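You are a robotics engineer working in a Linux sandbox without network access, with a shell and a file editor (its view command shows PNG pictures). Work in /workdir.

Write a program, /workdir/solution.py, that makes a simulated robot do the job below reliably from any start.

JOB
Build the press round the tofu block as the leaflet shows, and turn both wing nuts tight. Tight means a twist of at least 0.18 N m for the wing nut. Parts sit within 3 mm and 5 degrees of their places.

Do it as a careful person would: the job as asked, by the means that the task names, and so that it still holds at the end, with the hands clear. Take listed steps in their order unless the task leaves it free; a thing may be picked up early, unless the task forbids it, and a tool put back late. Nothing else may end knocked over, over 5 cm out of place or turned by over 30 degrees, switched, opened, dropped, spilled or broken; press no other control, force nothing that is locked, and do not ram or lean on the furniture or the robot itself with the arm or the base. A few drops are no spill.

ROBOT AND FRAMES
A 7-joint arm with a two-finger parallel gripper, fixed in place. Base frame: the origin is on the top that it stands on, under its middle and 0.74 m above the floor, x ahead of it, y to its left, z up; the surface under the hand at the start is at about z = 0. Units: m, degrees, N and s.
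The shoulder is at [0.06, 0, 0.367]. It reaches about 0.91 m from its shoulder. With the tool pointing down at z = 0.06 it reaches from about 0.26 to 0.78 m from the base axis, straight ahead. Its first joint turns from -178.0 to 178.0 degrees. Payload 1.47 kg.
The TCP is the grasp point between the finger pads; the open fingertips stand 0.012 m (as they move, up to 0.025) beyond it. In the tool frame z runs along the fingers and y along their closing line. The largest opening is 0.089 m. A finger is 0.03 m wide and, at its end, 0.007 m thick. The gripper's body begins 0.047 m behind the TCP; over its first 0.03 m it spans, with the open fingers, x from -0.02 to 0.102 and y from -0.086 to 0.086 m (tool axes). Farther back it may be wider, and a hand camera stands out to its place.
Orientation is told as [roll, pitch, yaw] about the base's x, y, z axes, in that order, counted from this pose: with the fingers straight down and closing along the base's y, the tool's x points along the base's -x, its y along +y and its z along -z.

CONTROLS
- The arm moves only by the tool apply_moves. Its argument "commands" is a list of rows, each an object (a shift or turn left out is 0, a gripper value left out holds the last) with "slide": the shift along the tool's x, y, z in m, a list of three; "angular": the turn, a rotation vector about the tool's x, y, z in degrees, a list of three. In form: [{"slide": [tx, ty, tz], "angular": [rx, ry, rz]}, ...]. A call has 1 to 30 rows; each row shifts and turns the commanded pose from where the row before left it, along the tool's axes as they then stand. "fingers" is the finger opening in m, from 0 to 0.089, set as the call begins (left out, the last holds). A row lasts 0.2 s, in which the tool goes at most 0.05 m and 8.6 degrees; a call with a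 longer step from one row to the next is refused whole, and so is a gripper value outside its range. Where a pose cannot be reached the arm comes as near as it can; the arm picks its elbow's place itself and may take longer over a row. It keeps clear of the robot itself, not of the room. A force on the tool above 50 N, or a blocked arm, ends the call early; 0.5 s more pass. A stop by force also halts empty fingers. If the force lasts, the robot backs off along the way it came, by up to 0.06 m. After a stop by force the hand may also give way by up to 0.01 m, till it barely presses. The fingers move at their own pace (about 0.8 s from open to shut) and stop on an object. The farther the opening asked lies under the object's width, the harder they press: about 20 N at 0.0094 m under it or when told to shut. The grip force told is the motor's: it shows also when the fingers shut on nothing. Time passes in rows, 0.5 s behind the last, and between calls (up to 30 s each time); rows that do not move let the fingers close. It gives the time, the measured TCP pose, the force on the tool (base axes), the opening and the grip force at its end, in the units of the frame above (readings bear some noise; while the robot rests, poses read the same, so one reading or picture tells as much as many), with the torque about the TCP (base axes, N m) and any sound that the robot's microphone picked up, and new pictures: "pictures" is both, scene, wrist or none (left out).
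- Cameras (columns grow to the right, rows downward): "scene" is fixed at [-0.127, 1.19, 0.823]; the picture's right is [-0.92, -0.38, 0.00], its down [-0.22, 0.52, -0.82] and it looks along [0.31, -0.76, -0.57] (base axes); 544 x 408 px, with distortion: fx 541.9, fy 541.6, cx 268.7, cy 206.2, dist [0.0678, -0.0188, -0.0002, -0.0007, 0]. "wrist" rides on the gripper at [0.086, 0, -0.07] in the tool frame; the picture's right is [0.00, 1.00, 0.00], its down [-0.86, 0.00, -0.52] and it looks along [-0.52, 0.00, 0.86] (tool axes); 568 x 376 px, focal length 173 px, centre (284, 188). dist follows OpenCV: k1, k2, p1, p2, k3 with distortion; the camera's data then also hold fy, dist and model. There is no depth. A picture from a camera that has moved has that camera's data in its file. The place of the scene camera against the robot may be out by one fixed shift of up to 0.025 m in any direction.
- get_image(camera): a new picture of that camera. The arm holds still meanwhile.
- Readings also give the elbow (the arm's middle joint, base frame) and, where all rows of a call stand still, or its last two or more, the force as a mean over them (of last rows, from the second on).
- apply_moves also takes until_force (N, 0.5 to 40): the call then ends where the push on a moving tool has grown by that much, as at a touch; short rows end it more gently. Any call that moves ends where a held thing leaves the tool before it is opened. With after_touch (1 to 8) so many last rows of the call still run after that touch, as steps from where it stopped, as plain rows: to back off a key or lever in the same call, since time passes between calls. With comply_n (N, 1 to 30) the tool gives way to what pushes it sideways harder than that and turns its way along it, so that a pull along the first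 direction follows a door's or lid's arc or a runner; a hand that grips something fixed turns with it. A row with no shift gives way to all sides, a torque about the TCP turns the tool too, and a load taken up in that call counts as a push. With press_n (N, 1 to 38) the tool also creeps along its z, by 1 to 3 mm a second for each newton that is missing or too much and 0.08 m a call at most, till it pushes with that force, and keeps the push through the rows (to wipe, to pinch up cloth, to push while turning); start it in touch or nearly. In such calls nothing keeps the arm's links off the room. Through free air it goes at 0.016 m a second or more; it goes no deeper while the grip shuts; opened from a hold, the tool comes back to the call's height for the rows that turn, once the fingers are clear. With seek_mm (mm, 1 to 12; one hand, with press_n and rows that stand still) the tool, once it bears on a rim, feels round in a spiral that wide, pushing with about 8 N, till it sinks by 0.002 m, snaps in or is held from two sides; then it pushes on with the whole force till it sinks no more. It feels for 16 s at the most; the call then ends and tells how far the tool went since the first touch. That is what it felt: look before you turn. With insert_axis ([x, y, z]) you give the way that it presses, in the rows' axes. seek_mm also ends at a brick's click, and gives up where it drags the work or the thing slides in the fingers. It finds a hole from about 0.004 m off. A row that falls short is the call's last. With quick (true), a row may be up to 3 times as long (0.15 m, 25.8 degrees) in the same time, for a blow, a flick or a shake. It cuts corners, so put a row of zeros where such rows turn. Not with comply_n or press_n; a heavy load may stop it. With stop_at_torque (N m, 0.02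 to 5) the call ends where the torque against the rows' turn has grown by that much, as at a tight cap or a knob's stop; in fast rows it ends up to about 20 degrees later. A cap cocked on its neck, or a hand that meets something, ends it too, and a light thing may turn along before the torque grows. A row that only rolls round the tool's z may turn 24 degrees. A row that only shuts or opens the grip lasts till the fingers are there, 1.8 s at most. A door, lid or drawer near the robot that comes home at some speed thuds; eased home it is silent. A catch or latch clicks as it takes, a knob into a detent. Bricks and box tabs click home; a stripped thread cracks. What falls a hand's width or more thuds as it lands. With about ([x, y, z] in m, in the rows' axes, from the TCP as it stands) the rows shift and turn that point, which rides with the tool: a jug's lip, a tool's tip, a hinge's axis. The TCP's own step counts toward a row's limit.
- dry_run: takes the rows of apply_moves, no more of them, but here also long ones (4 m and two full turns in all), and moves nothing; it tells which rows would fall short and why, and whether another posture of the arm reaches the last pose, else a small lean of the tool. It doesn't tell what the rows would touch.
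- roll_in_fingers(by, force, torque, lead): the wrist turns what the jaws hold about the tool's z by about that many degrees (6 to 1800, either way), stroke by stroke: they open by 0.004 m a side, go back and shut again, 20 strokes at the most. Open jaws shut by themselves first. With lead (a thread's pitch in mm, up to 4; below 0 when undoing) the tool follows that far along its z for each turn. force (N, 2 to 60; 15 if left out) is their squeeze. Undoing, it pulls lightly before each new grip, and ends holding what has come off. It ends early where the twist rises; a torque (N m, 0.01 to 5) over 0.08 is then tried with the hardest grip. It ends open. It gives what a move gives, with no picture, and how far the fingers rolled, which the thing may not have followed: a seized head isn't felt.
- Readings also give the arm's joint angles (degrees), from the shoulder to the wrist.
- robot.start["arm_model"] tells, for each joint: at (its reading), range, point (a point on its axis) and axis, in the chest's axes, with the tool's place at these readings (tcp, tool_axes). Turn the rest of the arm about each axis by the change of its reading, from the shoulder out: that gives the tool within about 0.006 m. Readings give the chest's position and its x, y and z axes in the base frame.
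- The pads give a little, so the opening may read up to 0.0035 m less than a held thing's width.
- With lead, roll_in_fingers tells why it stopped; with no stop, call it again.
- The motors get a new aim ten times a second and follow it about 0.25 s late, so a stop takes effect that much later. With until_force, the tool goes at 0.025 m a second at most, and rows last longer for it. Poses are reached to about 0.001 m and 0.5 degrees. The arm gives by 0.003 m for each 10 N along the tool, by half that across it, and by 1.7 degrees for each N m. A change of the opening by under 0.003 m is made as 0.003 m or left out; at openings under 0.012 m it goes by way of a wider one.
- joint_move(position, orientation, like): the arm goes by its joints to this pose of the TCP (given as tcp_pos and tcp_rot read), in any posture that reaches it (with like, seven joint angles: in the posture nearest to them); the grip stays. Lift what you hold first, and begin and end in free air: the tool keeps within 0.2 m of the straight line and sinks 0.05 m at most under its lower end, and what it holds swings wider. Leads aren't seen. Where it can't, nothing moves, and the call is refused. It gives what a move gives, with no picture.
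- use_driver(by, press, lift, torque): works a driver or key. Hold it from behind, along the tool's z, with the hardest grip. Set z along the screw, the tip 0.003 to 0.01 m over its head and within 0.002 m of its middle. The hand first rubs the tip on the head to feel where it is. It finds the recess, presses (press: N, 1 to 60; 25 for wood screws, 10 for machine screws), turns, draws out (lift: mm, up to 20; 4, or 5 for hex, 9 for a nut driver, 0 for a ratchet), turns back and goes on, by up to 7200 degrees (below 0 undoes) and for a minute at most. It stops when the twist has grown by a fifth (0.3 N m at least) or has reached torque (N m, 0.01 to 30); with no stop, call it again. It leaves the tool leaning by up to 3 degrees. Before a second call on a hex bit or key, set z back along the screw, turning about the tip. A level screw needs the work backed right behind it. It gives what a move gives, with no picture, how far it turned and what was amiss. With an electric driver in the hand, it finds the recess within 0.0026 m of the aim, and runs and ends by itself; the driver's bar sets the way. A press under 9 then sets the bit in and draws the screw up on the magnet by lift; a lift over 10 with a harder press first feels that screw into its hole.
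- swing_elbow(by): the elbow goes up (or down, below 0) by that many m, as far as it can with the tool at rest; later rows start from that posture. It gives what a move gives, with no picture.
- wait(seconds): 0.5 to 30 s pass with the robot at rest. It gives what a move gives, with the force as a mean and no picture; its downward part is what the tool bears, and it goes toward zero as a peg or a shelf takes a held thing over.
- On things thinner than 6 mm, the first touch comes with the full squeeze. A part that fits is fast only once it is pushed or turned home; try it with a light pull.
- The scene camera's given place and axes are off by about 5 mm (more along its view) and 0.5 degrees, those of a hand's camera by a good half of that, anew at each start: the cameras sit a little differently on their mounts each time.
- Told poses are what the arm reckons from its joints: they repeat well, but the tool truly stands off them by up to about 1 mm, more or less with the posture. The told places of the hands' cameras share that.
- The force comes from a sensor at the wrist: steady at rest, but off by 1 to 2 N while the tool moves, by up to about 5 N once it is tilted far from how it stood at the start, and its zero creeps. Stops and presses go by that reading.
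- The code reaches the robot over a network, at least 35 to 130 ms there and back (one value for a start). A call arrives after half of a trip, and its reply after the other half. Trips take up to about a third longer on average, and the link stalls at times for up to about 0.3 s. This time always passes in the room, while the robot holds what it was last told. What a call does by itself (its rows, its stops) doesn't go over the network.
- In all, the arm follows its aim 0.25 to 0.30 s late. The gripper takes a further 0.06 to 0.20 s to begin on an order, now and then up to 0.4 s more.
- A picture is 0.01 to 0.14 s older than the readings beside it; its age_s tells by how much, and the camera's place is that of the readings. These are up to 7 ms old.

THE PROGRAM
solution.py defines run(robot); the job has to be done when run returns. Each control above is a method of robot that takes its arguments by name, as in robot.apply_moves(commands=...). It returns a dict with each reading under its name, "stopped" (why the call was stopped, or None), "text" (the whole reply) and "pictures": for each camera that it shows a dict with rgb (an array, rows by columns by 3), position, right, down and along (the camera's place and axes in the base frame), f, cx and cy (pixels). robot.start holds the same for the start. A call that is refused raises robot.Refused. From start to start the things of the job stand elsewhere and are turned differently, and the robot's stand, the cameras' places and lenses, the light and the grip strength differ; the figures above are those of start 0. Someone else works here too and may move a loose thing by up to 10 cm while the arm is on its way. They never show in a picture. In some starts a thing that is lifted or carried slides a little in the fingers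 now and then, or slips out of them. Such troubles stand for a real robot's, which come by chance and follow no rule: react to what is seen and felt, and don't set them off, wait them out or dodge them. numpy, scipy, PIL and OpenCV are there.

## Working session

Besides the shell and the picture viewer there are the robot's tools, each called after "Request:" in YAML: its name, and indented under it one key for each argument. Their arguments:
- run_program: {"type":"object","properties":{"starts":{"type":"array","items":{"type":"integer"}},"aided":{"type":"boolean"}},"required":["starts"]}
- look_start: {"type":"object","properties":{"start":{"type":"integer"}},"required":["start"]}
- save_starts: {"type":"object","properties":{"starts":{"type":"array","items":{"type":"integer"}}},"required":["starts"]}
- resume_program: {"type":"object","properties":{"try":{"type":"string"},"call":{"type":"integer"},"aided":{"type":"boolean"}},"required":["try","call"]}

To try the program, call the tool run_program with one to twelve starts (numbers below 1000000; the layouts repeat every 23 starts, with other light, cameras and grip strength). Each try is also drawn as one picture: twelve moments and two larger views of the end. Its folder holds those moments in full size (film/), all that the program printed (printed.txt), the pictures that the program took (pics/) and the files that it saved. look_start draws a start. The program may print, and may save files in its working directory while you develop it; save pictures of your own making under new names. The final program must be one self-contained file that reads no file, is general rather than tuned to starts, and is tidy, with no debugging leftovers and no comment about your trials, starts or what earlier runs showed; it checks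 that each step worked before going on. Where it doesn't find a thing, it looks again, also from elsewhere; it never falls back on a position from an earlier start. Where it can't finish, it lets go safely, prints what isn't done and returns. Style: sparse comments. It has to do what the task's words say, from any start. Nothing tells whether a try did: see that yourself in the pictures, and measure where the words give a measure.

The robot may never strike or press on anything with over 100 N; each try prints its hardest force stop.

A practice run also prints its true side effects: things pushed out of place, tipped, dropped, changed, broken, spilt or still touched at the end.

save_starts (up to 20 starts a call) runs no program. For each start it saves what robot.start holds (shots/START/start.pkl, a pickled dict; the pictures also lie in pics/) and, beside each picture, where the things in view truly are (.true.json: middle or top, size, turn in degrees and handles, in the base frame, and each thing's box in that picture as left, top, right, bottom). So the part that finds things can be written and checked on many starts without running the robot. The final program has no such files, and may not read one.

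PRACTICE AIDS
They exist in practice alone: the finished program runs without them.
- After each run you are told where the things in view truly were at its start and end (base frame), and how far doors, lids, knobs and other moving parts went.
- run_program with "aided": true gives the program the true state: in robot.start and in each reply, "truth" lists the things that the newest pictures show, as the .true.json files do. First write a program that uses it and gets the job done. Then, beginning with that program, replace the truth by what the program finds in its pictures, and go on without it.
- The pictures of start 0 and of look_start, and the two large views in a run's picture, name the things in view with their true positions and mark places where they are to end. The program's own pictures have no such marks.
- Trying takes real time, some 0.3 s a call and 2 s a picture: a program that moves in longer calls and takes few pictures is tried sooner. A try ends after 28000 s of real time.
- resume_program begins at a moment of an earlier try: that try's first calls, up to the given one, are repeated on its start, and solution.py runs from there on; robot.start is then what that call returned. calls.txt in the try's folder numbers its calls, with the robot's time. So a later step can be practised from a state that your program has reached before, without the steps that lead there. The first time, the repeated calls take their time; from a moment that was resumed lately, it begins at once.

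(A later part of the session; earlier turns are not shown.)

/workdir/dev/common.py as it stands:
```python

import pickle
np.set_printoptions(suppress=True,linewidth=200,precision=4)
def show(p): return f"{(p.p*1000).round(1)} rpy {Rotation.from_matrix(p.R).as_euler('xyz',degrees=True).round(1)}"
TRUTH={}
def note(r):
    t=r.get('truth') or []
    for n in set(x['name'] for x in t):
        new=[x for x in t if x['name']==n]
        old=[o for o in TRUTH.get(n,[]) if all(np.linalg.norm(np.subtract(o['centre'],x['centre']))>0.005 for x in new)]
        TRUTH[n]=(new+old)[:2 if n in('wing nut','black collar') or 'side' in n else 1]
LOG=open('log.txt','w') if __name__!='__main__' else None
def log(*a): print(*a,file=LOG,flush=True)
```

Request:
run_program:
  starts: [15]

```text
start 15: the program ran to its end; ended at 185 s after 79 calls; force stops 0; side effects: none; picture: runs/012_start15/film.png
truly, at the start (base frame, m): tofu press base middle [0.34, -0.319, 0.07], turned 179.0 degrees; tofu block middle [0.113, -0.218, 0.028], turned 179.0 degrees; long mould side middle [0.67, -0.198, 0.041], turned -180.0 degrees; short mould side middle [0.67, -0.348, 0.037], turned -180.0 degrees; black collar middle [0.152, -0.389, 0.016], turned -175.0 degrees; long mould side middle [0.67, -0.273, 0.041], turned -180.0 degrees; short mould side middle [0.67, -0.423, 0.037], turned -180.0 degrees; black collar middle [-0.062, -0.456, 0.016], turned -151.0 degrees; press lid middle [-0.091, -0.237, 0.03], turned -163.0 degrees; press bar middle [0.042, -0.487, 0.017], turned 69.0 degrees; wing nut middle [0.073, -0.316, 0.019], turned -93.0 degrees; wing nut middle [-0.039, -0.386, 0.019], turned -115.0 degrees; tofu press leaflet middle [0.381, -0.595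, 0.133], turned -179.0 degrees; teal board middle [0.037, -0.312, 0.005], turned 179.0 degrees
truly, at the end (base frame, m): tofu press base middle [0.339, -0.317, 0.07], turned 178.0 degrees; tofu block middle [0.113, -0.218, 0.028], turned 179.0 degrees; long mould side middle [0.67, -0.198, 0.041], turned -180.0 degrees; short mould side middle [0.67, -0.348, 0.037], turned -180.0 degrees; black collar middle [0.152, -0.389, 0.016], turned -175.0 degrees; long mould side middle [0.67, -0.273, 0.041], turned -180.0 degrees; short mould side middle [0.67, -0.423, 0.037], turned -180.0 degrees; black collar middle [-0.062, -0.456, 0.016], turned -151.0 degrees; press lid middle [-0.091, -0.237, 0.03], turned -163.0 degrees; press bar middle [0.042, -0.487, 0.017], turned 69.0 degrees; wing nut middle [0.073, -0.313, 0.019], turned -93.0 degrees; wing nut middle [-0.038, -0.384, 0.019], turned -115.0 degrees
```

```bash
cd /workdir && cat runs/012*/log.txt
```

```text
goal [194.3   0.   53.8] rpy [168.   0.  90.] [ 0.21 -0.   -0.98] [ -94.   15.   52.  180. -147.   17.   12.] 1.0014735456023645
   a FAIL it found no way there; nothing moved
   b hover False [260.6  -0.1 176.8] rpy [172.    0.2  90. ] [  44. -100.  -72.  181.  -77.   94.  -45.] [-0.11 -0.24  0.33] 11.0 chest axes: [[1.0, 0.0, 0.0], [0.0, 1.0, 0.0], [0.0, 0.0, 1.0]]
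   b down False [259.5   0.2 174.7] rpy [171.9   0.1  90.1] [  48. -114.  -78.  181.  -84.  108.  -44.] [-0.09 -0.24  0.26] 12.0 chest axes: [[1.0, 0.0, 0.0], [0.0, 1.0, 0.0], [0.0, 0.0, 1.0]]
   b up False [259.5  -0.  174.7] rpy [171.9   0.1  90.1] [  48. -114.  -78.  181.  -84.  108.  -44.] [-0.09 -0.24  0.26] 12.8 chest axes: [[1.0, 0.0, 0.0], [0.0, 1.0, 0.0], [0.0, 0.0, 1.0]]
   b out True [360.3   0.2 219.8] rpy [-179.7    0.2   90. ] [ 82. -89. -69. 152. -71.  99. -34.] [ 0.07 -0.3   0.39] 14.0 
goal [194.3   0.   53.8] rpy [-168.    0.  -90.] [ 0.21 -0.   -0.98] [ 94.  15. -52. 180. 147.  17. -12.] 1.0014735456023645
   a FAIL it found no way there; nothing moved
   b hover False [260.6   0.3 177.4] rpy [-172.1    0.   -90.2] [  45. -100.  -71.  181.  -77.   94.  135.] [-0.11 -0.24  0.33] 22.8 chest axes: [[1.0, 0.0, 0.0], [0.0, 1.0, 0.0], [0.0, 0.0, 1.0]]
   b down False [259.7   0.1 174.9] rpy [-172.     0.1  -90.2] [  48. -114.  -78.  181.  -83.  108.  137.] [-0.09 -0.24  0.26] 23.8 chest axes: [[1.0, 0.0, 0.0], [0.0, 1.0, 0.0], [0.0, 0.0, 1.0]]
   b up False [259.7  -0.  174.8] rpy [-172.     0.   -90.2] [  48. -114.  -78.  181.  -83.  108.  137.] [-0.09 -0.24  0.26] 24.6 chest axes: [[1.0, 0.0, 0.0], [0.0, 1.0, 0.0], [0.0, 0.0, 1.0]]
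   b out True [361.1   0.2 219.5] rpy [179.9  -0.2 -90.1] [ 82. -89. -70. 152. -71.  99. 146.] [ 0.07 -0.3   0.39] 26.0 
goal [196.   67.   82.9] rpy [180.   0.  90.] [ 0.  0. -1.] [  90.   24.  -80.  168. -129.  -23.   54.] 0.8607205002490271
   a hover True [196.3  67.  199.8] rpy [180.    0.   90.1] [ 152.   29. -141.  162. -154.  -44.   77.] [-0.02  0.08  0.64] 36.6 
   a down True [196.2  66.5  83.5] rpy [-179.9    0.1   90.1] [  77.   10.  -69.  168. -135.  -12.   53.] [0.12 0.05 0.65] 41.9 
   a up True [195.9  66.9 139.8] rpy [180.    0.1  90.1] [ 141.   16. -128.  165. -152.  -28.   77.] [0.05 0.06 0.66] 43.1 
   a out True [329.6 132.4 220. ] rpy [-179.8    0.2   90.2] [  97.   22.  -83.  132. -151.  -50.   84.] [0.1  0.12 0.64] 44.6 
   b hover False [216.   77.4 153.4] rpy [180.    0.   90.2] [ 68. -86. -73. 181. -73.  86. -21.] [-0.   -0.29  0.4 ] 52.2 chest axes: [[1.0, 0.0001, 0.0], [-0.0001, 1.0, 0.0], [0.0, 0.0, 1.0]]
   b down False [213.7  75.4 142.5] rpy [-179.8    0.1   90.1] [  71. -115.  -90.  181.  -89.  116.  -18.] [ 0.02 -0.27  0.24] 53.5 chest axes: [[1.0, 0.0, 0.0], [0.0, 1.0, 0.0], [0.0, 0.0, 1.0]]
   b up False [213.4  75.  142.5] rpy [-179.8    0.2   90.1] [  71. -115.  -90.  181.  -89.  116.  -18.] [ 0.02 -0.27  0.24] 54.5 chest axes: [[1.0, 0.0, 0.0], [0.0, 1.0, 0.0], [0.0, 0.0, 1.0]]
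   b out True [330.  133.3 219.1] rpy [-179.8    0.2   90.1] [110. -93. -69. 151. -73. 102.  -7.] [ 0.21 -0.26  0.37] 56.1 
goal [ 190.  -140.    60.7] rpy [-180.    0.  -94.] [ 0.  0. -1.] [-93.  28.  59. 160. 126. -22. -72.] 0.8379117829863159
   a hover True [ 189.6 -139.7  200.2] rpy [179.9   0.1 -94.1] [-153.   29.  123.  156.  146.  -46.  -87.] [-0.02 -0.09  0.64] 65.0 
   a down False [ 190.1 -139.6   66.4] rpy [179.8   0.2 -94.1] [-80.  16.  52. 164. 113. -14. -49.] [ 0.12 -0.11  0.64] 71.2 chest axes: [[1.0, 0.0, 0.0], [0.0, 1.0, 0.0], [0.0, 0.0, 1.0]]
   a up True [ 190.1 -140.   140.2] rpy [179.9  -0.1 -94.1] [-137.   16.  102.  158.  148.  -30.  -91.] [ 0.04 -0.08  0.65] 72.3 
   a out True [ 264.4 -220.5  220.2] rpy [179.8   0.2 -94.1] [-118.   25.   86.  132.  147.  -51.  -97.] [ 0.04 -0.14  0.63] 73.7 
   b hover True [ 190.2 -140.   139.9] rpy [-180.    -0.1  -94. ] [-12. -51. -59. 180. -59.  51.  82.] [-0.16 -0.    0.57] 82.2 
   b down False [ 189.8 -140.3   66.6] rpy [-179.8    0.1  -94. ] [  43.  -12. -117.  174.  -85.   11.  105.] [ 0.03 -0.09  0.65] 85.7 chest axes: [[1.0, 0.0, 0.0], [0.0, 1.0, 0.0], [0.0, 0.0, 1.0]]
   b up True [ 189.2 -140.8  140.1] rpy [-179.8   -0.1  -94. ] [-10. -55. -63. 180. -63.  55.  84.] [-0.17 -0.01  0.56] 87.4 
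   b out True [ 264.2 -219.8  220. ] rpy [-180.     0.2  -94. ] [ 13. -46. -61. 156. -46.  61.  83.] [-0.12 -0.09  0.59] 88.9 
goal [ 120.  -190.    60.7] rpy [-180.    0. -102.] [ 0.  0. -1.] [-119.   29.   59.  158.  125.  -24.  -90.] 0.8342014697561522
   a hover True [ 120.3 -189.5  199.8] rpy [-179.8   -0.3 -101.9] [-167.   39.  117.  157.  135.  -53.  -91.] [-0.09 -0.08  0.61] 96.7 
   a down False [ 120.3 -190.    69.6] rpy [-179.9   -0.1 -102. ] [-113.   19.   58.  163.  111.  -17.  -66.] [ 0.06 -0.13  0.63] 103.2 stopped in row 4: the force on the tool changed by as much as was asked; the commanded pose now lies on the row's line, as far along as the tool got
   a up True [ 120.  -189.7  140.4] rpy [-179.9   -0.3 -101.9] [-158.   21.  100.  158.  139.  -32.  -99.] [-0.01 -0.08  0.64] 104.2 
   a out True [ 150.  -286.1  220.4] rpy [-180.    0. -102.] [-145.   31.   91.  133.  141.  -54. -107.] [-0.03 -0.13  0.62] 105.5 
   b hover True [ 120.5 -189.7  140. ] rpy [-179.8    0.  -102.1] [-49. -38. -40. 181. -40.  38.  54.] [-0.06  0.09  0.62] 113.0 
   b down False [ 120.  -189.8   69.6] rpy [ 179.8   -0.1 -102. ] [-47.   1. -37. 180. -33.  -0.  51.] [ 0.07 -0.06  0.66] 116.8 stopped in row 2: the force on the tool changed by as much as was asked; the commanded pose now lies on the row's line, as far along as the tool got
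   b up True [ 119.7 -190.1  140.4] rpy [-179.7    0.  -102. ] [-50. -38. -39. 181. -40.  37.  53.] [-0.06  0.09  0.62] 117.9 
   b out True [ 151.3 -286.1  221. ] rpy [-179.9    0.3 -102. ] [-35. -30. -39. 158. -25.  49.  49.] [-0.05  0.04  0.64] 119.1 
goal [210.  -80.   60.7] rpy [180.   0.  90.] [ 0.  0. -1.] [  19.   26.  -63.  165. -122.  -21.   -6.] 0.8137719875980615
   a hover True [209.9 -80.2 200.2] rpy [-179.9    0.1   90.1] [  64.   54. -120.  164. -129.  -62.  -11.] [0.2  0.18 0.56] 128.5 
   a down True [209.6 -80.   60.7] rpy [-179.8    0.    90.2] [ 26.  28. -72. 175. -82. -26. -52.] [0.22 0.02 0.62] 134.7 
   a up True [210.3 -79.6 139.9] rpy [179.9   0.2  90.2] [  59.   40. -108.  168. -120.  -45.  -15.] [0.19 0.13 0.6 ] 135.8 
   a out True [ 324.7 -141.5  220.1] rpy [-179.7    0.1   90.2] [  44.   47.  -97.  136. -127.  -64.    4.] [0.25 0.11 0.57] 137.2 
   b hover True [212.  -80.2 140.5] rpy [179.9  -0.5  89.9] [  16. -116.  -91.  181.  -90.  115.  -72.] [-0.18 -0.12  0.24] 145.7 
   b down False [211.8 -80.  140.2] rpy [-179.8   -0.3   89.9] [  17. -116.  -91.  181.  -90.  116.  -72.] [-0.18 -0.13  0.24] 146.5 chest axes: [[1.0, 0.0, 0.0], [0.0, 1.0, 0.0], [0.0, 0.0, 1.0]]
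   b up True [211.7 -80.  140.3] rpy [-179.7   -0.3   89.9] [  17. -114.  -90.  181.  -89.  114.  -72.] [-0.18 -0.13  0.25] 147.3 
   b out True [ 327.4 -141.5  220.9] rpy [-179.7   -0.3   89.9] [ 55. -91. -69. 151. -72. 101. -62.] [-0.07 -0.27  0.38] 148.8 
goal [270.    0.   31.7] rpy [180.   0. 180.] [ 0.  0. -1.] [-33.  32.  45. 155. 120. -20.  66.] 0.797833072636698
   a hover True [269.9  -0.1 200.4] rpy [-179.8    0.2 -180. ] [-103.   25.  118.  152.  148.  -45.   41.] [ 0.08 -0.11  0.64] 157.7 
   a down True [270.    0.4  31. ] rpy [-180.    -0.2 -179.9] [ 16.  22.   2. 158. 118.  -1.  80.] [0.21 0.05 0.62] 165.0 
   a up True [269.7  -0.9 139.8] rpy [-179.8    0.3 -179.9] [-81.  21.  95. 156. 138. -33.  51.] [ 0.13 -0.09  0.64] 166.8 
   a out True [359.9  -0.2 220.2] rpy [179.8   0.1 180. ] [-73.  30.  91. 133. 141. -54.  43.] [ 0.15 -0.13  0.62] 168.0 
   b hover True [270.7  -0.3 140. ] rpy [ 179.9   -0.2 -179.9] [  34.  -38.  -52.  177.  -49.   40. -149.] [-0.05 -0.12  0.62] 176.2 
   b down True [269.7   0.1  31.8] rpy [-180.    -0.2 -179.9] [  91.  -40. -122.  165. -104.   34. -111.] [ 0.11 -0.21  0.57] 182.4 
   b up True [269.6   0.5 139.3] rpy [ 179.9   -0.1 -179.8] [  44.  -48.  -65.  176.  -62.   50. -141.] [-0.05 -0.17  0.58] 183.7 
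   b out True [360.6   0.4 220.6] rpy [-180.    -0.1 -179.9] [  59.  -45.  -60.  156.  -45.   60. -145.] [ 0.   -0.18  0.59] 185.0 
```

```bash
cd /workdir && cat mk.sh && wc -l src/*.py dev/*.py && cat src/a_geom.py src/b_parts.py
```

```text
#!/bin/bash
cd /workdir; if [ $# -eq 0 ]; then cat src/*.py > solution.py; else cat src/*.py dev/common.py "$@" > solution.py; fi; python3 -c "exec(open('solution.py').read())"
  149 src/a_geom.py
  125 src/b_parts.py
  136 src/c_fit.py
   85 src/c_gind.py
  136 src/d_arm.py
   87 src/e_bench.py
  165 src/f_plan.py
   40 dev/ba.py
   13 dev/common.py
   14 dev/e1.py
   28 dev/e2.py
   42 dev/e3.py
   33 dev/e4.py
   11 dev/e5.py
   23 dev/e6.py
   18 dev/e7.py
    9 dev/leaf.py
   42 dev/lib0.py
   50 dev/lib1.py
   33 dev/m1.py
   19 dev/m2.py
    6 dev/t1.py
    9 dev/t10.py
   12 dev/t11.py
   27 dev/t12.py
    7 dev/t13.py
   15 dev/t2.py
   23 dev/t3.py
   15 dev/t4.py
    9 dev/t5.py
   23 dev/t6.py
   12 dev/t7.py
   16 dev/t8.py
   18 dev/t9.py
   34 dev/u.py
   31 dev/v.py
   20 dev/x0.py
 1535 total
"""Builds the tofu press in the leaflet's order and tightens both wing nuts."""
import functools
import itertools

import cv2
import numpy as np
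from scipy import ndimage
from scipy.spatial import ConvexHull
from scipy.spatial.transform import Rotation

MM = 0.001
X, Y, Z = np.eye(3)


# ---------------------------------------------------------------- geometry

def unit(v):
    return v / np.maximum(np.linalg.norm(v, axis=-1, keepdims=True), 1e-12)


def wrap(degrees):
    return (degrees + 180) % 360 - 180


def heading(v):
    return np.degrees(np.arctan2(v[1], v[0]))


def turn(axis, degrees):
    return cv2.Rodrigues(unit(np.asarray(axis, float)) * np.radians(degrees))[0]


def angle_between(a, b):
    return np.degrees(np.arccos(np.clip(unit(a) @ unit(b), -1, 1)))


def swing(a, b):
    """The shortest rotation that takes direction a to direction b."""
    return turn(np.cross(a, b), angle_between(a, b))


class Pose:
    def __init__(self, p=(0, 0, 0), R=np.eye(3)):
        self.p, self.R = np.array(p, float), np.array(R, float)

    def __matmul__(self, other):
        return Pose(self.p + self.R @ other.p, self.R @ other.R)

    def __call__(self, points):
        return np.asarray(points) @ self.R.T + self.p

    def inv(self):
        return Pose(-self.R.T @ self.p, self.R.T)

    def shifted(self, by):
        return Pose(self.p + by, self.R)

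    def at_height(self, z):
        return Pose([self.p[0], self.p[1], z], self.R)

    def turned(self, R, about):
        return Pose(about + R @ (self.p - about), R @ self.R)

    def distance(self, other):
        return np.linalg.norm(self.p - other.p)

    def angle(self, other):
        return np.degrees(np.arccos(np.clip((np.sum(self.R * other.R) - 1) / 2, -1, 1)))

    x = property(lambda self: self.R[:, 0])
    y = property(lambda self: self.R[:, 1])
    z = property(lambda self: self.R[:, 2])
    tilt = property(lambda self: angle_between(self.z, Z))


def box(x, y, z):
    """Corners of a box. Each extent, in mm, is a (low, high) pair or a half width."""
    return np.array(list(itertools.product(*[(-e, e) if np.isscalar(e) else e for e in (x, y, z)]))) * MM


def circle(x, radius, z, corners=32):
    a = np.linspace(0, 2 * np.pi, corners + 1)
    return np.stack([x + radius * np.cos(a), radius * np.sin(a), z + 0 * a], 1) * MM


def cylinder(x, radius, low, high):
    return np.vstack([circle(x, radius, low)[1:], circle(x, radius, high)[1:]])


def rectangle(x, y, z):
    return box(x, y, (z,))[[0, 1, 3, 2, 0]]


def along(a, b, spacing):
    """Cuts a line into equal stretches. Returns their middles and the vector of one."""
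    n = max(1, round(np.linalg.norm(b - a) / spacing))
    return a + (b - a) * ((np.arange(n) + 0.5) / n)[:, None], (b - a) / n


STEP, BRIGHT_LINE, DARK_LINE = 0, 1, -1


class Solid:
    """A union of convex pieces, with points along its edges and along the lines drawn on it."""

    def __init__(self, pieces, lines=(), spacing=2.5 * MM):
        hulls = [ConvexHull(piece) for piece in pieces]
        self.pieces = pieces
        self.corners = np.vstack(pieces)
        self.low, self.high = self.corners.min(0), self.corners.max(0)
        self.planes = [np.unique(hull.equations.round(6) + 0.0, axis=0) for hull in hulls]
        rows = [row for hull in hulls for row in self._edge_rows(hull, spacing)]
        for line, kind in lines:
            for a, b in zip(line, line[1:]):
                points, stretch = along(a, b, spacing)
                rows += [(p, stretch, Z, Z, False, kind) for p in points]
        self.points, self.stretches, self.left, self.right, self.smooth, self.kind = map(np.array, zip(*rows))

    def _edge_rows(self, hull, spacing):
        for i, neighbours in enumerate(hull.neighbors):
            for k, j in enumerate(neighbours):
                left, right = hull.equations[i, :3], hull.equations[j, :3]
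                if j < i or left @ right > 0.9999:
                    continue
                a, b = hull.points[np.delete(hull.simplices[i], k)]
                (points, stretch), smooth = along(a, b, spacing), left @ right > 0.9
                beyond = [left + right] if smooth else [left - 0.1 * right, right - 0.1 * left]
                free = np.all([self.distance(points + 0.2 * MM * unit(v)) > 0 for v in beyond], axis=0)
                yield from ((p, stretch, left, right, smooth, STEP) for p in points[free])

    def distance(self, points):
        """A lower bound of each point's distance from the solid; negative inside."""
        return np.min([(points @ e[:, :3].T + e[:, 3]).max(1) for e in self.planes], axis=0)

    def hides(self, points, eye):
        hidden = np.zeros(len(points), bool)
        for e in self.planes:
            near, far = points @ e[:, :3].T + e[:, 3] + 0.03 * MM, e[:, :3] @ eye + e[:, 3]
            t = near / np.where(near == far, 1e-12, near - far)
            enter = np.where(near > 0, np.where(far > 0, 2, t), 0).max(1)
            leave = np.where((near <= 0) & (far > 0), t, 1).min(1)
            hidden |= enter < leave
        return hidden

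    def edges_seen_from(self, eye):
        sight = eye - self.points
        left, right = (sight * self.left).sum(1) > 0, (sight * self.right).sum(1) > 0
        index = np.flatnonzero(~self.smooth | (left != right))
        return index[~self.hides(self.points[index], eye)]


# ---------------------------------------------------------------- the kit (mm)
# The base's origin lies on the table under its middle; the other parts' origins are their middles.

BASE_TOP, GROOVE_Y, NOTCH_X, STUD_X, STUD_TOP = 28, 36, 52, 98, 140
SIGNS = (-1, 1)


def span(sign, a, b):
    return sign * a, sign * b


def wing(sign):
    outline = [(7, 2), (18, 9), (21, 21.5), (13.5, 22), (7, 11.5)]
    return np.array([(sign * x, y, z - 11) for x, z in outline for y in (-1.5, 1.5)]) * MM


def bores(places, radius, heights):
    return [(circle(x, radius, z, 14), STEP) for x in places for z in heights]


BASE_PRINT = ([(rectangle(43.9, 28, BASE_TOP), BRIGHT_LINE)]
              + [(box((x,), 19, (BASE_TOP,)), DARK_LINE) for x in 13.3 * np.arange(-2.5, 3)])
UPRIGHT, ON_SIDE, ON_END, UPSIDE_DOWN = np.eye(3), turn(X, 90), turn(Y, 90), turn(X, 180)


class Kind(Solid):
    """A solid with its colour (log red/green, log green/blue, log green), that colour's spread,
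    and the ways it can rest: each an orientation and the turn after which it looks the same."""

    def __init__(self, name, pieces, colour, spread, rests, lines=(), spacing=2.5):
        super().__init__(pieces, lines, spacing * MM)
        self.name, self.colour, self.spread, self.rests = name, colour, spread, rests
        self.radius = np.linalg.norm(self.corners, axis=1).max()

    def likeness(self, colours):
        return np.exp(-(((colours - self.colour) / self.spread) ** 2).sum(-1) / 2)

    def resting(self, pose, level):
        return pose.shifted(Z * (level - pose(self.corners)[:, 2].min()))


BASE = Kind("base", [box(120, 80, (0, BASE_TOP))] + [cylinder(s * STUD_X, 7, BASE_TOP, 104) for s in SIGNS]
            + [cylinder(s * STUD_X, 3.7, 104, STUD_TOP - 0.3) for s in SIGNS],
            (0.15, 0.11, 4.55), (0.08, 0.07, 0.3), [(UPRIGHT, 180)],
            BASE_PRINT + [(rectangle(75.5, span(s, 30.5, 41.5), BASE_TOP), STEP) for s in SIGNS], 4)
TOFU = Kind("tofu", [box(43.6, 27.6, 17.7)], (0.04, 0.13, 5.5), (0.08, 0.09, 0.4), [(UPRIGHT, 180), (ON_SIDE, 180)])
LONG_SIDE = Kind("long side", [box(75, 5, (-31, 4)), box(46.5, 5, (4, 31))]
                 + [box(span(s, 57.5, 75), 5, (4, 31)) for s in SIGNS],
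                 (0.26, 0.39, 4.9), (0.09, 0.1, 0.55), [(UPRIGHT, 180), (ON_SIDE, 360)])
SHORT_SIDE = Kind("short side", [box(55, 5, (0, 27)), box(30.5, 5, (-27, 0))]
                  + [box(span(s, 41.5, 55), 5, (-27, 0)) for s in SIGNS],
                  (0.46, 0.27, 4.55), (0.1, 0.11, 0.55), [(UPRIGHT, 180), (ON_SIDE, 360)])
LID = Kind("lid", [box(46, 30, (-20, -8)), box(25, 15, (-8, 20))],
           (0.26, 0.37, 4.9), (0.09, 0.1, 0.55), [(UPRIGHT, 180)])
BAR = Kind("bar", [box(118, 15, 8)], (0.2, 0.15, 4.45), (0.09, 0.08, 0.3), [(UPRIGHT, 180), (ON_SIDE, 180)],
           bores((-STUD_X, STUD_X), 4.6, (-8, 8)), 3)
COLLAR = Kind("collar", [cylinder(0, 12, -6, 6)], (0.0, 0.01, 4.3), (0.07, 0.07, 0.35),
              [(UPRIGHT, 1), (ON_SIDE, 180)], bores((0,), 4.3, (-6, 6)))
NUT = Kind("wing nut", [cylinder(0, 9, -11, 2)] + [wing(s) for s in SIGNS], (0.02, 0.04, 5.2), (0.07, 0.07, 0.55),
           [(UPRIGHT, 180)] + [(ON_SIDE @ turn(Z, roll), 360) for roll in (-21, 0, 21)] + [(turn(X, 127), 360)],
           bores((0,), 4, (-11, 2)), 1.8)
BOARDS = [Kind("board", [box(159.5, 159.5, (0, 10))], colour, (0.08, 0.08, 0.6), [(UPRIGHT, 90)], spacing=8)
          for colour in [(-0.16, 0.2, 4.95), (-0.22, 0.03, 4.85)]]
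LEAFLET = Kind("leaflet", [np.vstack([box(210, 97, (0,)), box(210, (85, 97), (265,))])],
               (0.04, 0.06, 5.55), (0.1, 0.1, 0.25), [(UPRIGHT, 360)], spacing=10)
ROBOT_STAND = Solid([box(137, (-130, 215), (75, 100)), cylinder(0, 128, 0, 75), box((10, 110), 50, (100, 430)),
                     box((-135, -75), (140, 200), (100, 900))], spacing=0.1)


def seat(x, y, z, yaw=0):
    return Pose(np.array([x, y, z]) * MM, turn(Z, yaw))


# The parts' places on the base, in the leaflet's order.
SEATS = {TOFU: [seat(0, 0, 46)],
         LONG_SIDE: [seat(0, s * GROOVE_Y, 51) for s in SIGNS],
         SHORT_SIDE: [seat(s * NOTCH_X, 0, 55, 90) for s in SIGNS],
         LID: [seat(0, 0, 84)],
         BAR: [seat(0, 0, 112)],
         COLLAR: [seat(s * STUD_X, 0, 126) for s in SIGNS],
         NUT: [seat(s * STUD_X, 0, 143) for s in SIGNS]}


# ---------------------------------------------------------------- the hand (mm, tool frame)

def fingertip(opening):
    """How far the fingers reach beyond the TCP, in m."""
    return np.sqrt(0.055 ** 2 - (opening / 2 - 0.009) ** 2) - 0.030


def finger_pieces(opening):
    y, z = opening / 2 / MM, fingertip(opening) / MM
    knuckle = np.arctan2(z + 30, y - 9) - np.radians(29)
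    outlines = [(15, [(y, z), (y + 7, z), (y + 7, z - 44), (y, z - 44)]),
                (10, [(y + 7, z - 10), (y + 13, z - 14), (y + 18, z - 46), (y + 4, z - 46)]),
                (15, [(y + 4, z - 42), (y + 11, z - 39), (y + 18, z - 44), (27, -80), (13, -72)]),
                (10, [(y + 15, z - 41), (y + 32, z - 57), (y + 26, z - 68), (y + 4, z - 53)]),
                (9, [(y + 30, z - 55), (35 + 57 * np.cos(knuckle), -91 + 57 * np.sin(knuckle)), (40, -98),
                     (y + 20, z - 65)])]
    return [np.array([(x, sign * a, b) for a, b in outline for x in (-half, half)]) * MM
            for half, outline in outlines for sign in SIGNS]


def skin(piece, spacing):
    """Points all over a convex piece."""
    points = []
    for corners in piece[ConvexHull(piece).simplices]:
        n = int(np.ptp(corners, axis=0).max() / spacing * 1.5) + 1
        points += [np.array([i, j, n - i - j]) @ corners / n for i in range(n + 1) for j in range(n + 1 - i)]
    points = np.array(points)
    return np.vstack([piece, points[np.unique((points / spacing).round(), axis=0, return_index=True)[1]]])


HOUSING = np.vstack([skin(np.vstack([box(29, 30, (-47,)), box(33, 53, (-72,)), box(41, 55, (-160,))]), 10 * MM),
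                     skin(box((-63, -36), 20, (-128, -82)), 10 * MM),
                     skin(box((72, 112), 17, (-108, -63)), 8 * MM),
                     skin(box((35, 100), 15, (-135, -92)), 12 * MM),
                     skin(cylinder(0, 52, -340, -160)[::4], 25 * MM)])


@functools.cache
def finger_skin(opening_mm):
    return np.vstack([skin(piece, 5 * MM) for piece in finger_pieces(opening_mm * MM)])
```

```bash
cd /workdir && cat src/c_fit.py src/c_gind.py
```

```text
# ---------------------------------------------------------------- pictures and edge fitting

class View:
    """A wrist picture with the pose of the camera that took it."""

    def __init__(self, picture, camera, tool, opening):
        self.rgb, self.camera, self.tool, self.opening = picture["rgb"], camera, tool, opening
        self.focal, self.middle = picture["f"], np.array([picture["cx"], picture["cy"]]) - 0.5
        self.tone = cv2.GaussianBlur(self.rgb.astype(np.float32) + 25, (0, 0), 0.6)
        self.colours = np.log(self.tone) @ np.float32([[1, 0, 0], [-1, 1, 1], [0, -1, 0]])
        hand = np.zeros(self.rgb.shape[:2], np.uint8)
        for piece in finger_pieces(opening) + [box(30, 50, (-80, -50))]:
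            cv2.fillConvexPoly(hand, cv2.convexHull(self.project(tool(piece)).astype(np.int32)), 1)
        self.clear = 1 - cv2.dilate(hand, np.ones((5, 5)))

    def project(self, points):
        local = (np.asarray(points) - self.camera.p) @ self.camera.R
        return self.middle + self.focal * local[..., :2] / np.maximum(local[..., 2:], 1e-4)

    def cast(self, points, z):
        """Where the lines of sight through the points meet a level."""
        eye = self.camera.p
        return eye + (points - eye) * (eye[2] - z) / np.maximum(eye[2] - points[:, 2:], 0.01)

    def shows(self, pixels, border=3):
        size = np.array(self.clear.shape[::-1])
        inside = np.all((pixels >= border) & (pixels <= size - 1 - border), axis=-1)
        at = np.clip(pixels, 0, size - 1).round().astype(int)
        return inside & (self.clear[at[..., 1], at[..., 0]] > 0)


def sample(image, pixels):
    pixels = np.clip(pixels, -9, 9999).astype(np.float32)
    return cv2.remap(image, pixels[..., 0], pixels[..., 1], cv2.INTER_LINEAR, borderMode=cv2.BORDER_REPLICATE)


class Edges:
    """The edge points of a posed solid that a view shows, and the picture's edges next to them."""

    def __init__(self, view, solid, pose, others, reach):
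        index = solid.edges_seen_from(pose.inv()(view.camera.p))
        points = pose(solid.points[index])
        keep = view.shows(view.project(points))
        for other, place in others:
            keep[keep] = ~other.hides(place.inv()(points[keep]), place.inv()(view.camera.p))
        self.view, self.index, self.points = view, index[keep], points[keep]
        self.pixels = view.project(self.points)
        run = view.project(self.points + solid.stretches[self.index] @ pose.R.T / 2) - self.pixels
        self.length = np.minimum(np.linalg.norm(run, axis=1), 1.5)
        self.normals = unit(run)[:, ::-1] * [1, -1]
        self.offset = self.strength = np.zeros(len(run))
        if len(run):
            self._search(unit(run), solid.kind[self.index], reach)

    def _search(self, run, kind, reach):
        steps = np.arange(-2 * reach - 4, 2 * reach + 5) / 2
        line = self.pixels[:, None] + steps[:, None] * self.normals[:, None]
        tone = sum(sample(self.view.tone, line + k * run[:, None]) for k in (-1, 0, 1))
        tone /= np.sqrt(tone.mean(1, keepdims=True) * tone.min(1, keepdims=True))
        step = np.sqrt(((tone[:, 4:-2] - tone[:, 2:-4]) ** 2).mean(2))
        ridge = (tone[:, 3:-3] - (tone[:, 6:] + tone[:, :-6]) / 2).mean(2)
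        response = np.where(kind[:, None] == STEP, step, np.maximum(ridge * kind[:, None], 0))
        before, at, after, steps = response[:, :-2], response[:, 1:-1], response[:, 2:], steps[4:-4]
        peaks = at * ((at >= before) & (at > after))
        best = np.arange(len(at)), (np.minimum(peaks, 0.08) * np.exp(-(steps / reach) ** 2)).argmax(1)
        bend = np.maximum(2 * at[best] - before[best] - after[best], 1e-9)
        self.offset = steps[best[1]] + np.clip((after[best] - before[best]) / bend / 4, -0.25, 0.25)
        self.strength = np.clip((peaks[best] - 0.012) / 0.04, 0, 1)

    def slopes(self):
        """How many pixels each point moves across its edge for a metre along each axis."""
        camera = self.view.camera
        local = (self.points - camera.p) @ camera.R
        back = -(self.normals * local[:, :2]).sum(1, keepdims=True) / local[:, 2:]
        return np.hstack([self.normals, back]) * self.view.focal / local[:, 2:] @ camera.R.T

    def agreement(self, within=0.8):
        return self.strength * np.exp(-(self.offset / within) ** 2)


def robust_step(jacobian, offsets, weights, stiffness, pull, scale):
    step = np.zeros(len(pull))
    for _ in range(4):
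        w = weights / (1 + ((offsets - jacobian @ step) / scale) ** 2) ** 2
        step = np.linalg.solve(jacobian.T * w @ jacobian + stiffness, jacobian.T * w @ offsets - stiffness @ pull)
    return step


def nudged(pose, step):
    return Pose(pose.p + step[:3], cv2.Rodrigues(step[3:6])[0] @ pose.R)


FREE = (20, 20, 20, 30, 30, 30)
FLAT = (20, 20, 0.1, 0.01, 0.01, 30)


def fit(solid, pose, views, others=(), slack=FREE, reaches=(6, 4, 3, 2, 2), axes=np.eye(3)):
    """Moves a solid onto the pictures' edges. slack is its freedom along and about the axes (mm, degrees).

    Returns the pose and the share of its edges that the pictures bear out."""
    frame = np.kron(np.eye(2), axes)
    stiffness = frame @ np.diag((np.array(slack) * np.repeat([MM, np.pi / 180], 3)) ** -2.0) @ frame.T
    moved, score = np.zeros(6), 0.0
    for reach in reaches:
        found = [Edges(view, solid, pose, others, reach) for view in views]
        points, slopes, offsets, length, strength, agreement = (
            np.concatenate(c) for c in zip(*[(e.points, e.slopes(), e.offset, e.length, e.strength, e.agreement())
                                             for e in found]))
        if len(points) < 12:
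            return pose, 0.0
        step = robust_step(np.hstack([slopes, np.cross(points - pose.p, slopes)]), offsets, length * strength,
                           stiffness, moved, reach / 2)
        pose, moved, score = nudged(pose, step), moved + step, agreement @ length / length.sum()
    return pose, score


def calibrate(base, views, reaches=(8, 6, 4, 4, 3, 3, 2, 2, 2, 2)):
    """Fits the base and the camera's seat on its mount together. Returns both, and the fit's score."""
    slack = np.array([*FLAT, 5, 5, 8, 0.7, 0.7, 0.7]) * np.tile(np.repeat([MM, np.pi / 180], 3), 2)
    cameras, seat, moved, score = [view.camera for view in views], Pose(), np.zeros(12), 0.0
    for reach in reaches:
        rows = []
        for view, camera in zip(views, cameras):
            eye = view.camera = camera @ seat
            e = Edges(view, BASE, base, (), reach)
            slopes = e.slopes()
            jacobian = [slopes, np.cross(e.points - base.p, slopes),
                        -slopes @ eye.R, -np.cross(e.points - eye.p, slopes) @ eye.R]
            rows.append((np.hstack(jacobian), e.offset, e.length, e.strength, e.agreement()))
        jacobian, offsets, length, strength, agreement = map(np.concatenate, zip(*rows))
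        step = robust_step(jacobian, offsets, length * strength, np.diag(slack ** -2.0), moved, reach / 2)
        base, seat, moved = nudged(base, step), nudged(seat, step[6:]), moved + step
        score = agreement @ length / length.sum()
    return base, seat, score


# ---------------------------------------------------------------- finding things

def silhouette(shape, outlines):
    mask = np.zeros(shape, np.uint8)
    for outline in outlines:
        cv2.fillConvexPoly(mask, cv2.convexHull((np.clip(outline, -9999, 9999) * 8).astype(np.int32)), 1, shift=3)
    return mask


def level_grid(spot, z, cell, half):
    ticks = np.arange(-half, half + 1) * cell
    return np.stack(np.broadcast_arrays(spot[0] + ticks, spot[1] + ticks[:, None], z), -1)


def views_of(spot, views, count=3, spread=0.03):
    """The views that show a spot best."""
    around = spot + spread * np.array([0 * X, X, -X, Y, -Y])
    worth = [view.shows(view.project(around)).mean() ** 2 / np.linalg.norm(view.camera.p - spot) for view in views]
    return [views[i] for i in np.argsort(worth)[::-1][:count] if worth[i] > 0.4]


def apart(found, distance, angle=360):
    """The scored poses that aren't like a better one, best first."""
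    kept = []
    for score, pose in sorted(found, key=lambda item: -item[0]):
        if all(pose.distance(other) > distance or pose.angle(other) > angle for other in kept):
            kept.append(pose)
            yield score, pose


def base_sightings(view, cell=2.5 * MM):
    """Where a view shows the base's white outline between its two dark grooves."""
    pattern = np.zeros((281, 281), np.float32)
    for tone, x, y in (0.8, 45, 29), (0, 43, 27), (-1, 75, (31, 41)), (-1, 75, (-41, -31)):
        pattern[silhouette(pattern.shape, [box(x, y, (0,))[:, :2] * 4 / cell + 140]) > 0] = tone
    grid = level_grid(view.tool.p, BASE_TOP * MM, cell, 150)
    tone = sample(view.colours[..., 2], view.project(grid))
    detail = (tone - cv2.GaussianBlur(tone, (0, 0), 3)) * view.shows(view.project(grid))
    for yaw in range(0, 180, 3):
        turned = cv2.warpAffine(pattern, cv2.getRotationMatrix2D((140, 140), -yaw, 1), pattern.shape)
        turned = cv2.GaussianBlur(turned, (0, 0), 3)[::4, ::4]
        match = cv2.matchTemplate(detail, turned - cv2.GaussianBlur(turned, (0, 0), 3), cv2.TM_CCORR)
        _, best, _, at = cv2.minMaxLoc(match / np.sqrt(cv2.blur(detail ** 2, (61, 61)) + 1e-3)[35:-35, 35:-35])
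        yield best, Pose(grid[at[1] + 35, at[0] + 35], turn(Z, yaw)).at_height(0)


def sightings(kind, rests, views, spot, radius):
    """For each way a thing could rest near a spot, the place where its outline best encloses its colour."""
    sizes = np.sort(kind.high - kind.low)
    cell = np.clip(np.sqrt(sizes[1] * sizes[2]) / 20, 1.8 * MM, 8 * MM)
    half, play = int(1.25 * kind.radius / cell) + 4, int(radius / cell) + 1
    level = spot[2] + 0.01
    grid = level_grid(spot, level, cell, half + play)
    pixels = [view.project(grid) for view in views]
    seen = np.float32([view.shows(at, 0) for view, at in zip(views, pixels)])
    maps = np.float32([kind.likeness(sample(view.colours, at)) for view, at in zip(views, pixels)])
    maps *= seen / np.maximum(seen.sum(0), 1)
    if not views or cv2.blur(maps.sum(0), (5, 5))[half:-half, half:-half].max() < 0.15:
        return
    for rest, period in rests:
        height = spot[2] - (kind.corners @ rest[2]).min()
        for yaw in np.arange(0, period, 15 if kind.radius < 0.06 else 7.5):
            pose, contrast = Pose([*spot[:2], height], turn(Z, yaw) @ rest), 0
            for view, alike in zip(views, maps):
                shadows = [view.cast(pose(piece), level) for piece in kind.pieces]
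                inside = silhouette((2 * half + 1,) * 2, [(s - spot)[:, :2] / cell + half for s in shadows])
                rim = inside - cv2.erode(inside, np.ones((9, 9)))
                ring = cv2.dilate(inside, np.ones((7, 7))) - inside
                kernel = np.float32(rim / max(rim.sum(), 1) - ring / max(ring.sum(), 1))
                contrast = contrast + cv2.matchTemplate(alike, kernel, cv2.TM_CCORR)
            _, best, _, at = cv2.minMaxLoc(contrast)
            yield best, pose.shifted(np.array([at[0] - play, at[1] - play, 0]) * cell)


def colour_contrast(kind, pose, views):
    """How much more a posed thing has its colour than its surroundings do."""
    within, around = [], []
    for view in views:
        inside = silhouette(view.clear.shape, [view.project(pose(piece)) for piece in kind.pieces])
        ring = cv2.dilate(inside, np.ones((7, 7))) - inside
        within += list(kind.likeness(view.colours[inside & view.clear > 0]))
        around += list(kind.likeness(view.colours[ring & view.clear > 0]))
    return np.mean(within) - np.mean(around) if within and around else 0.0
```

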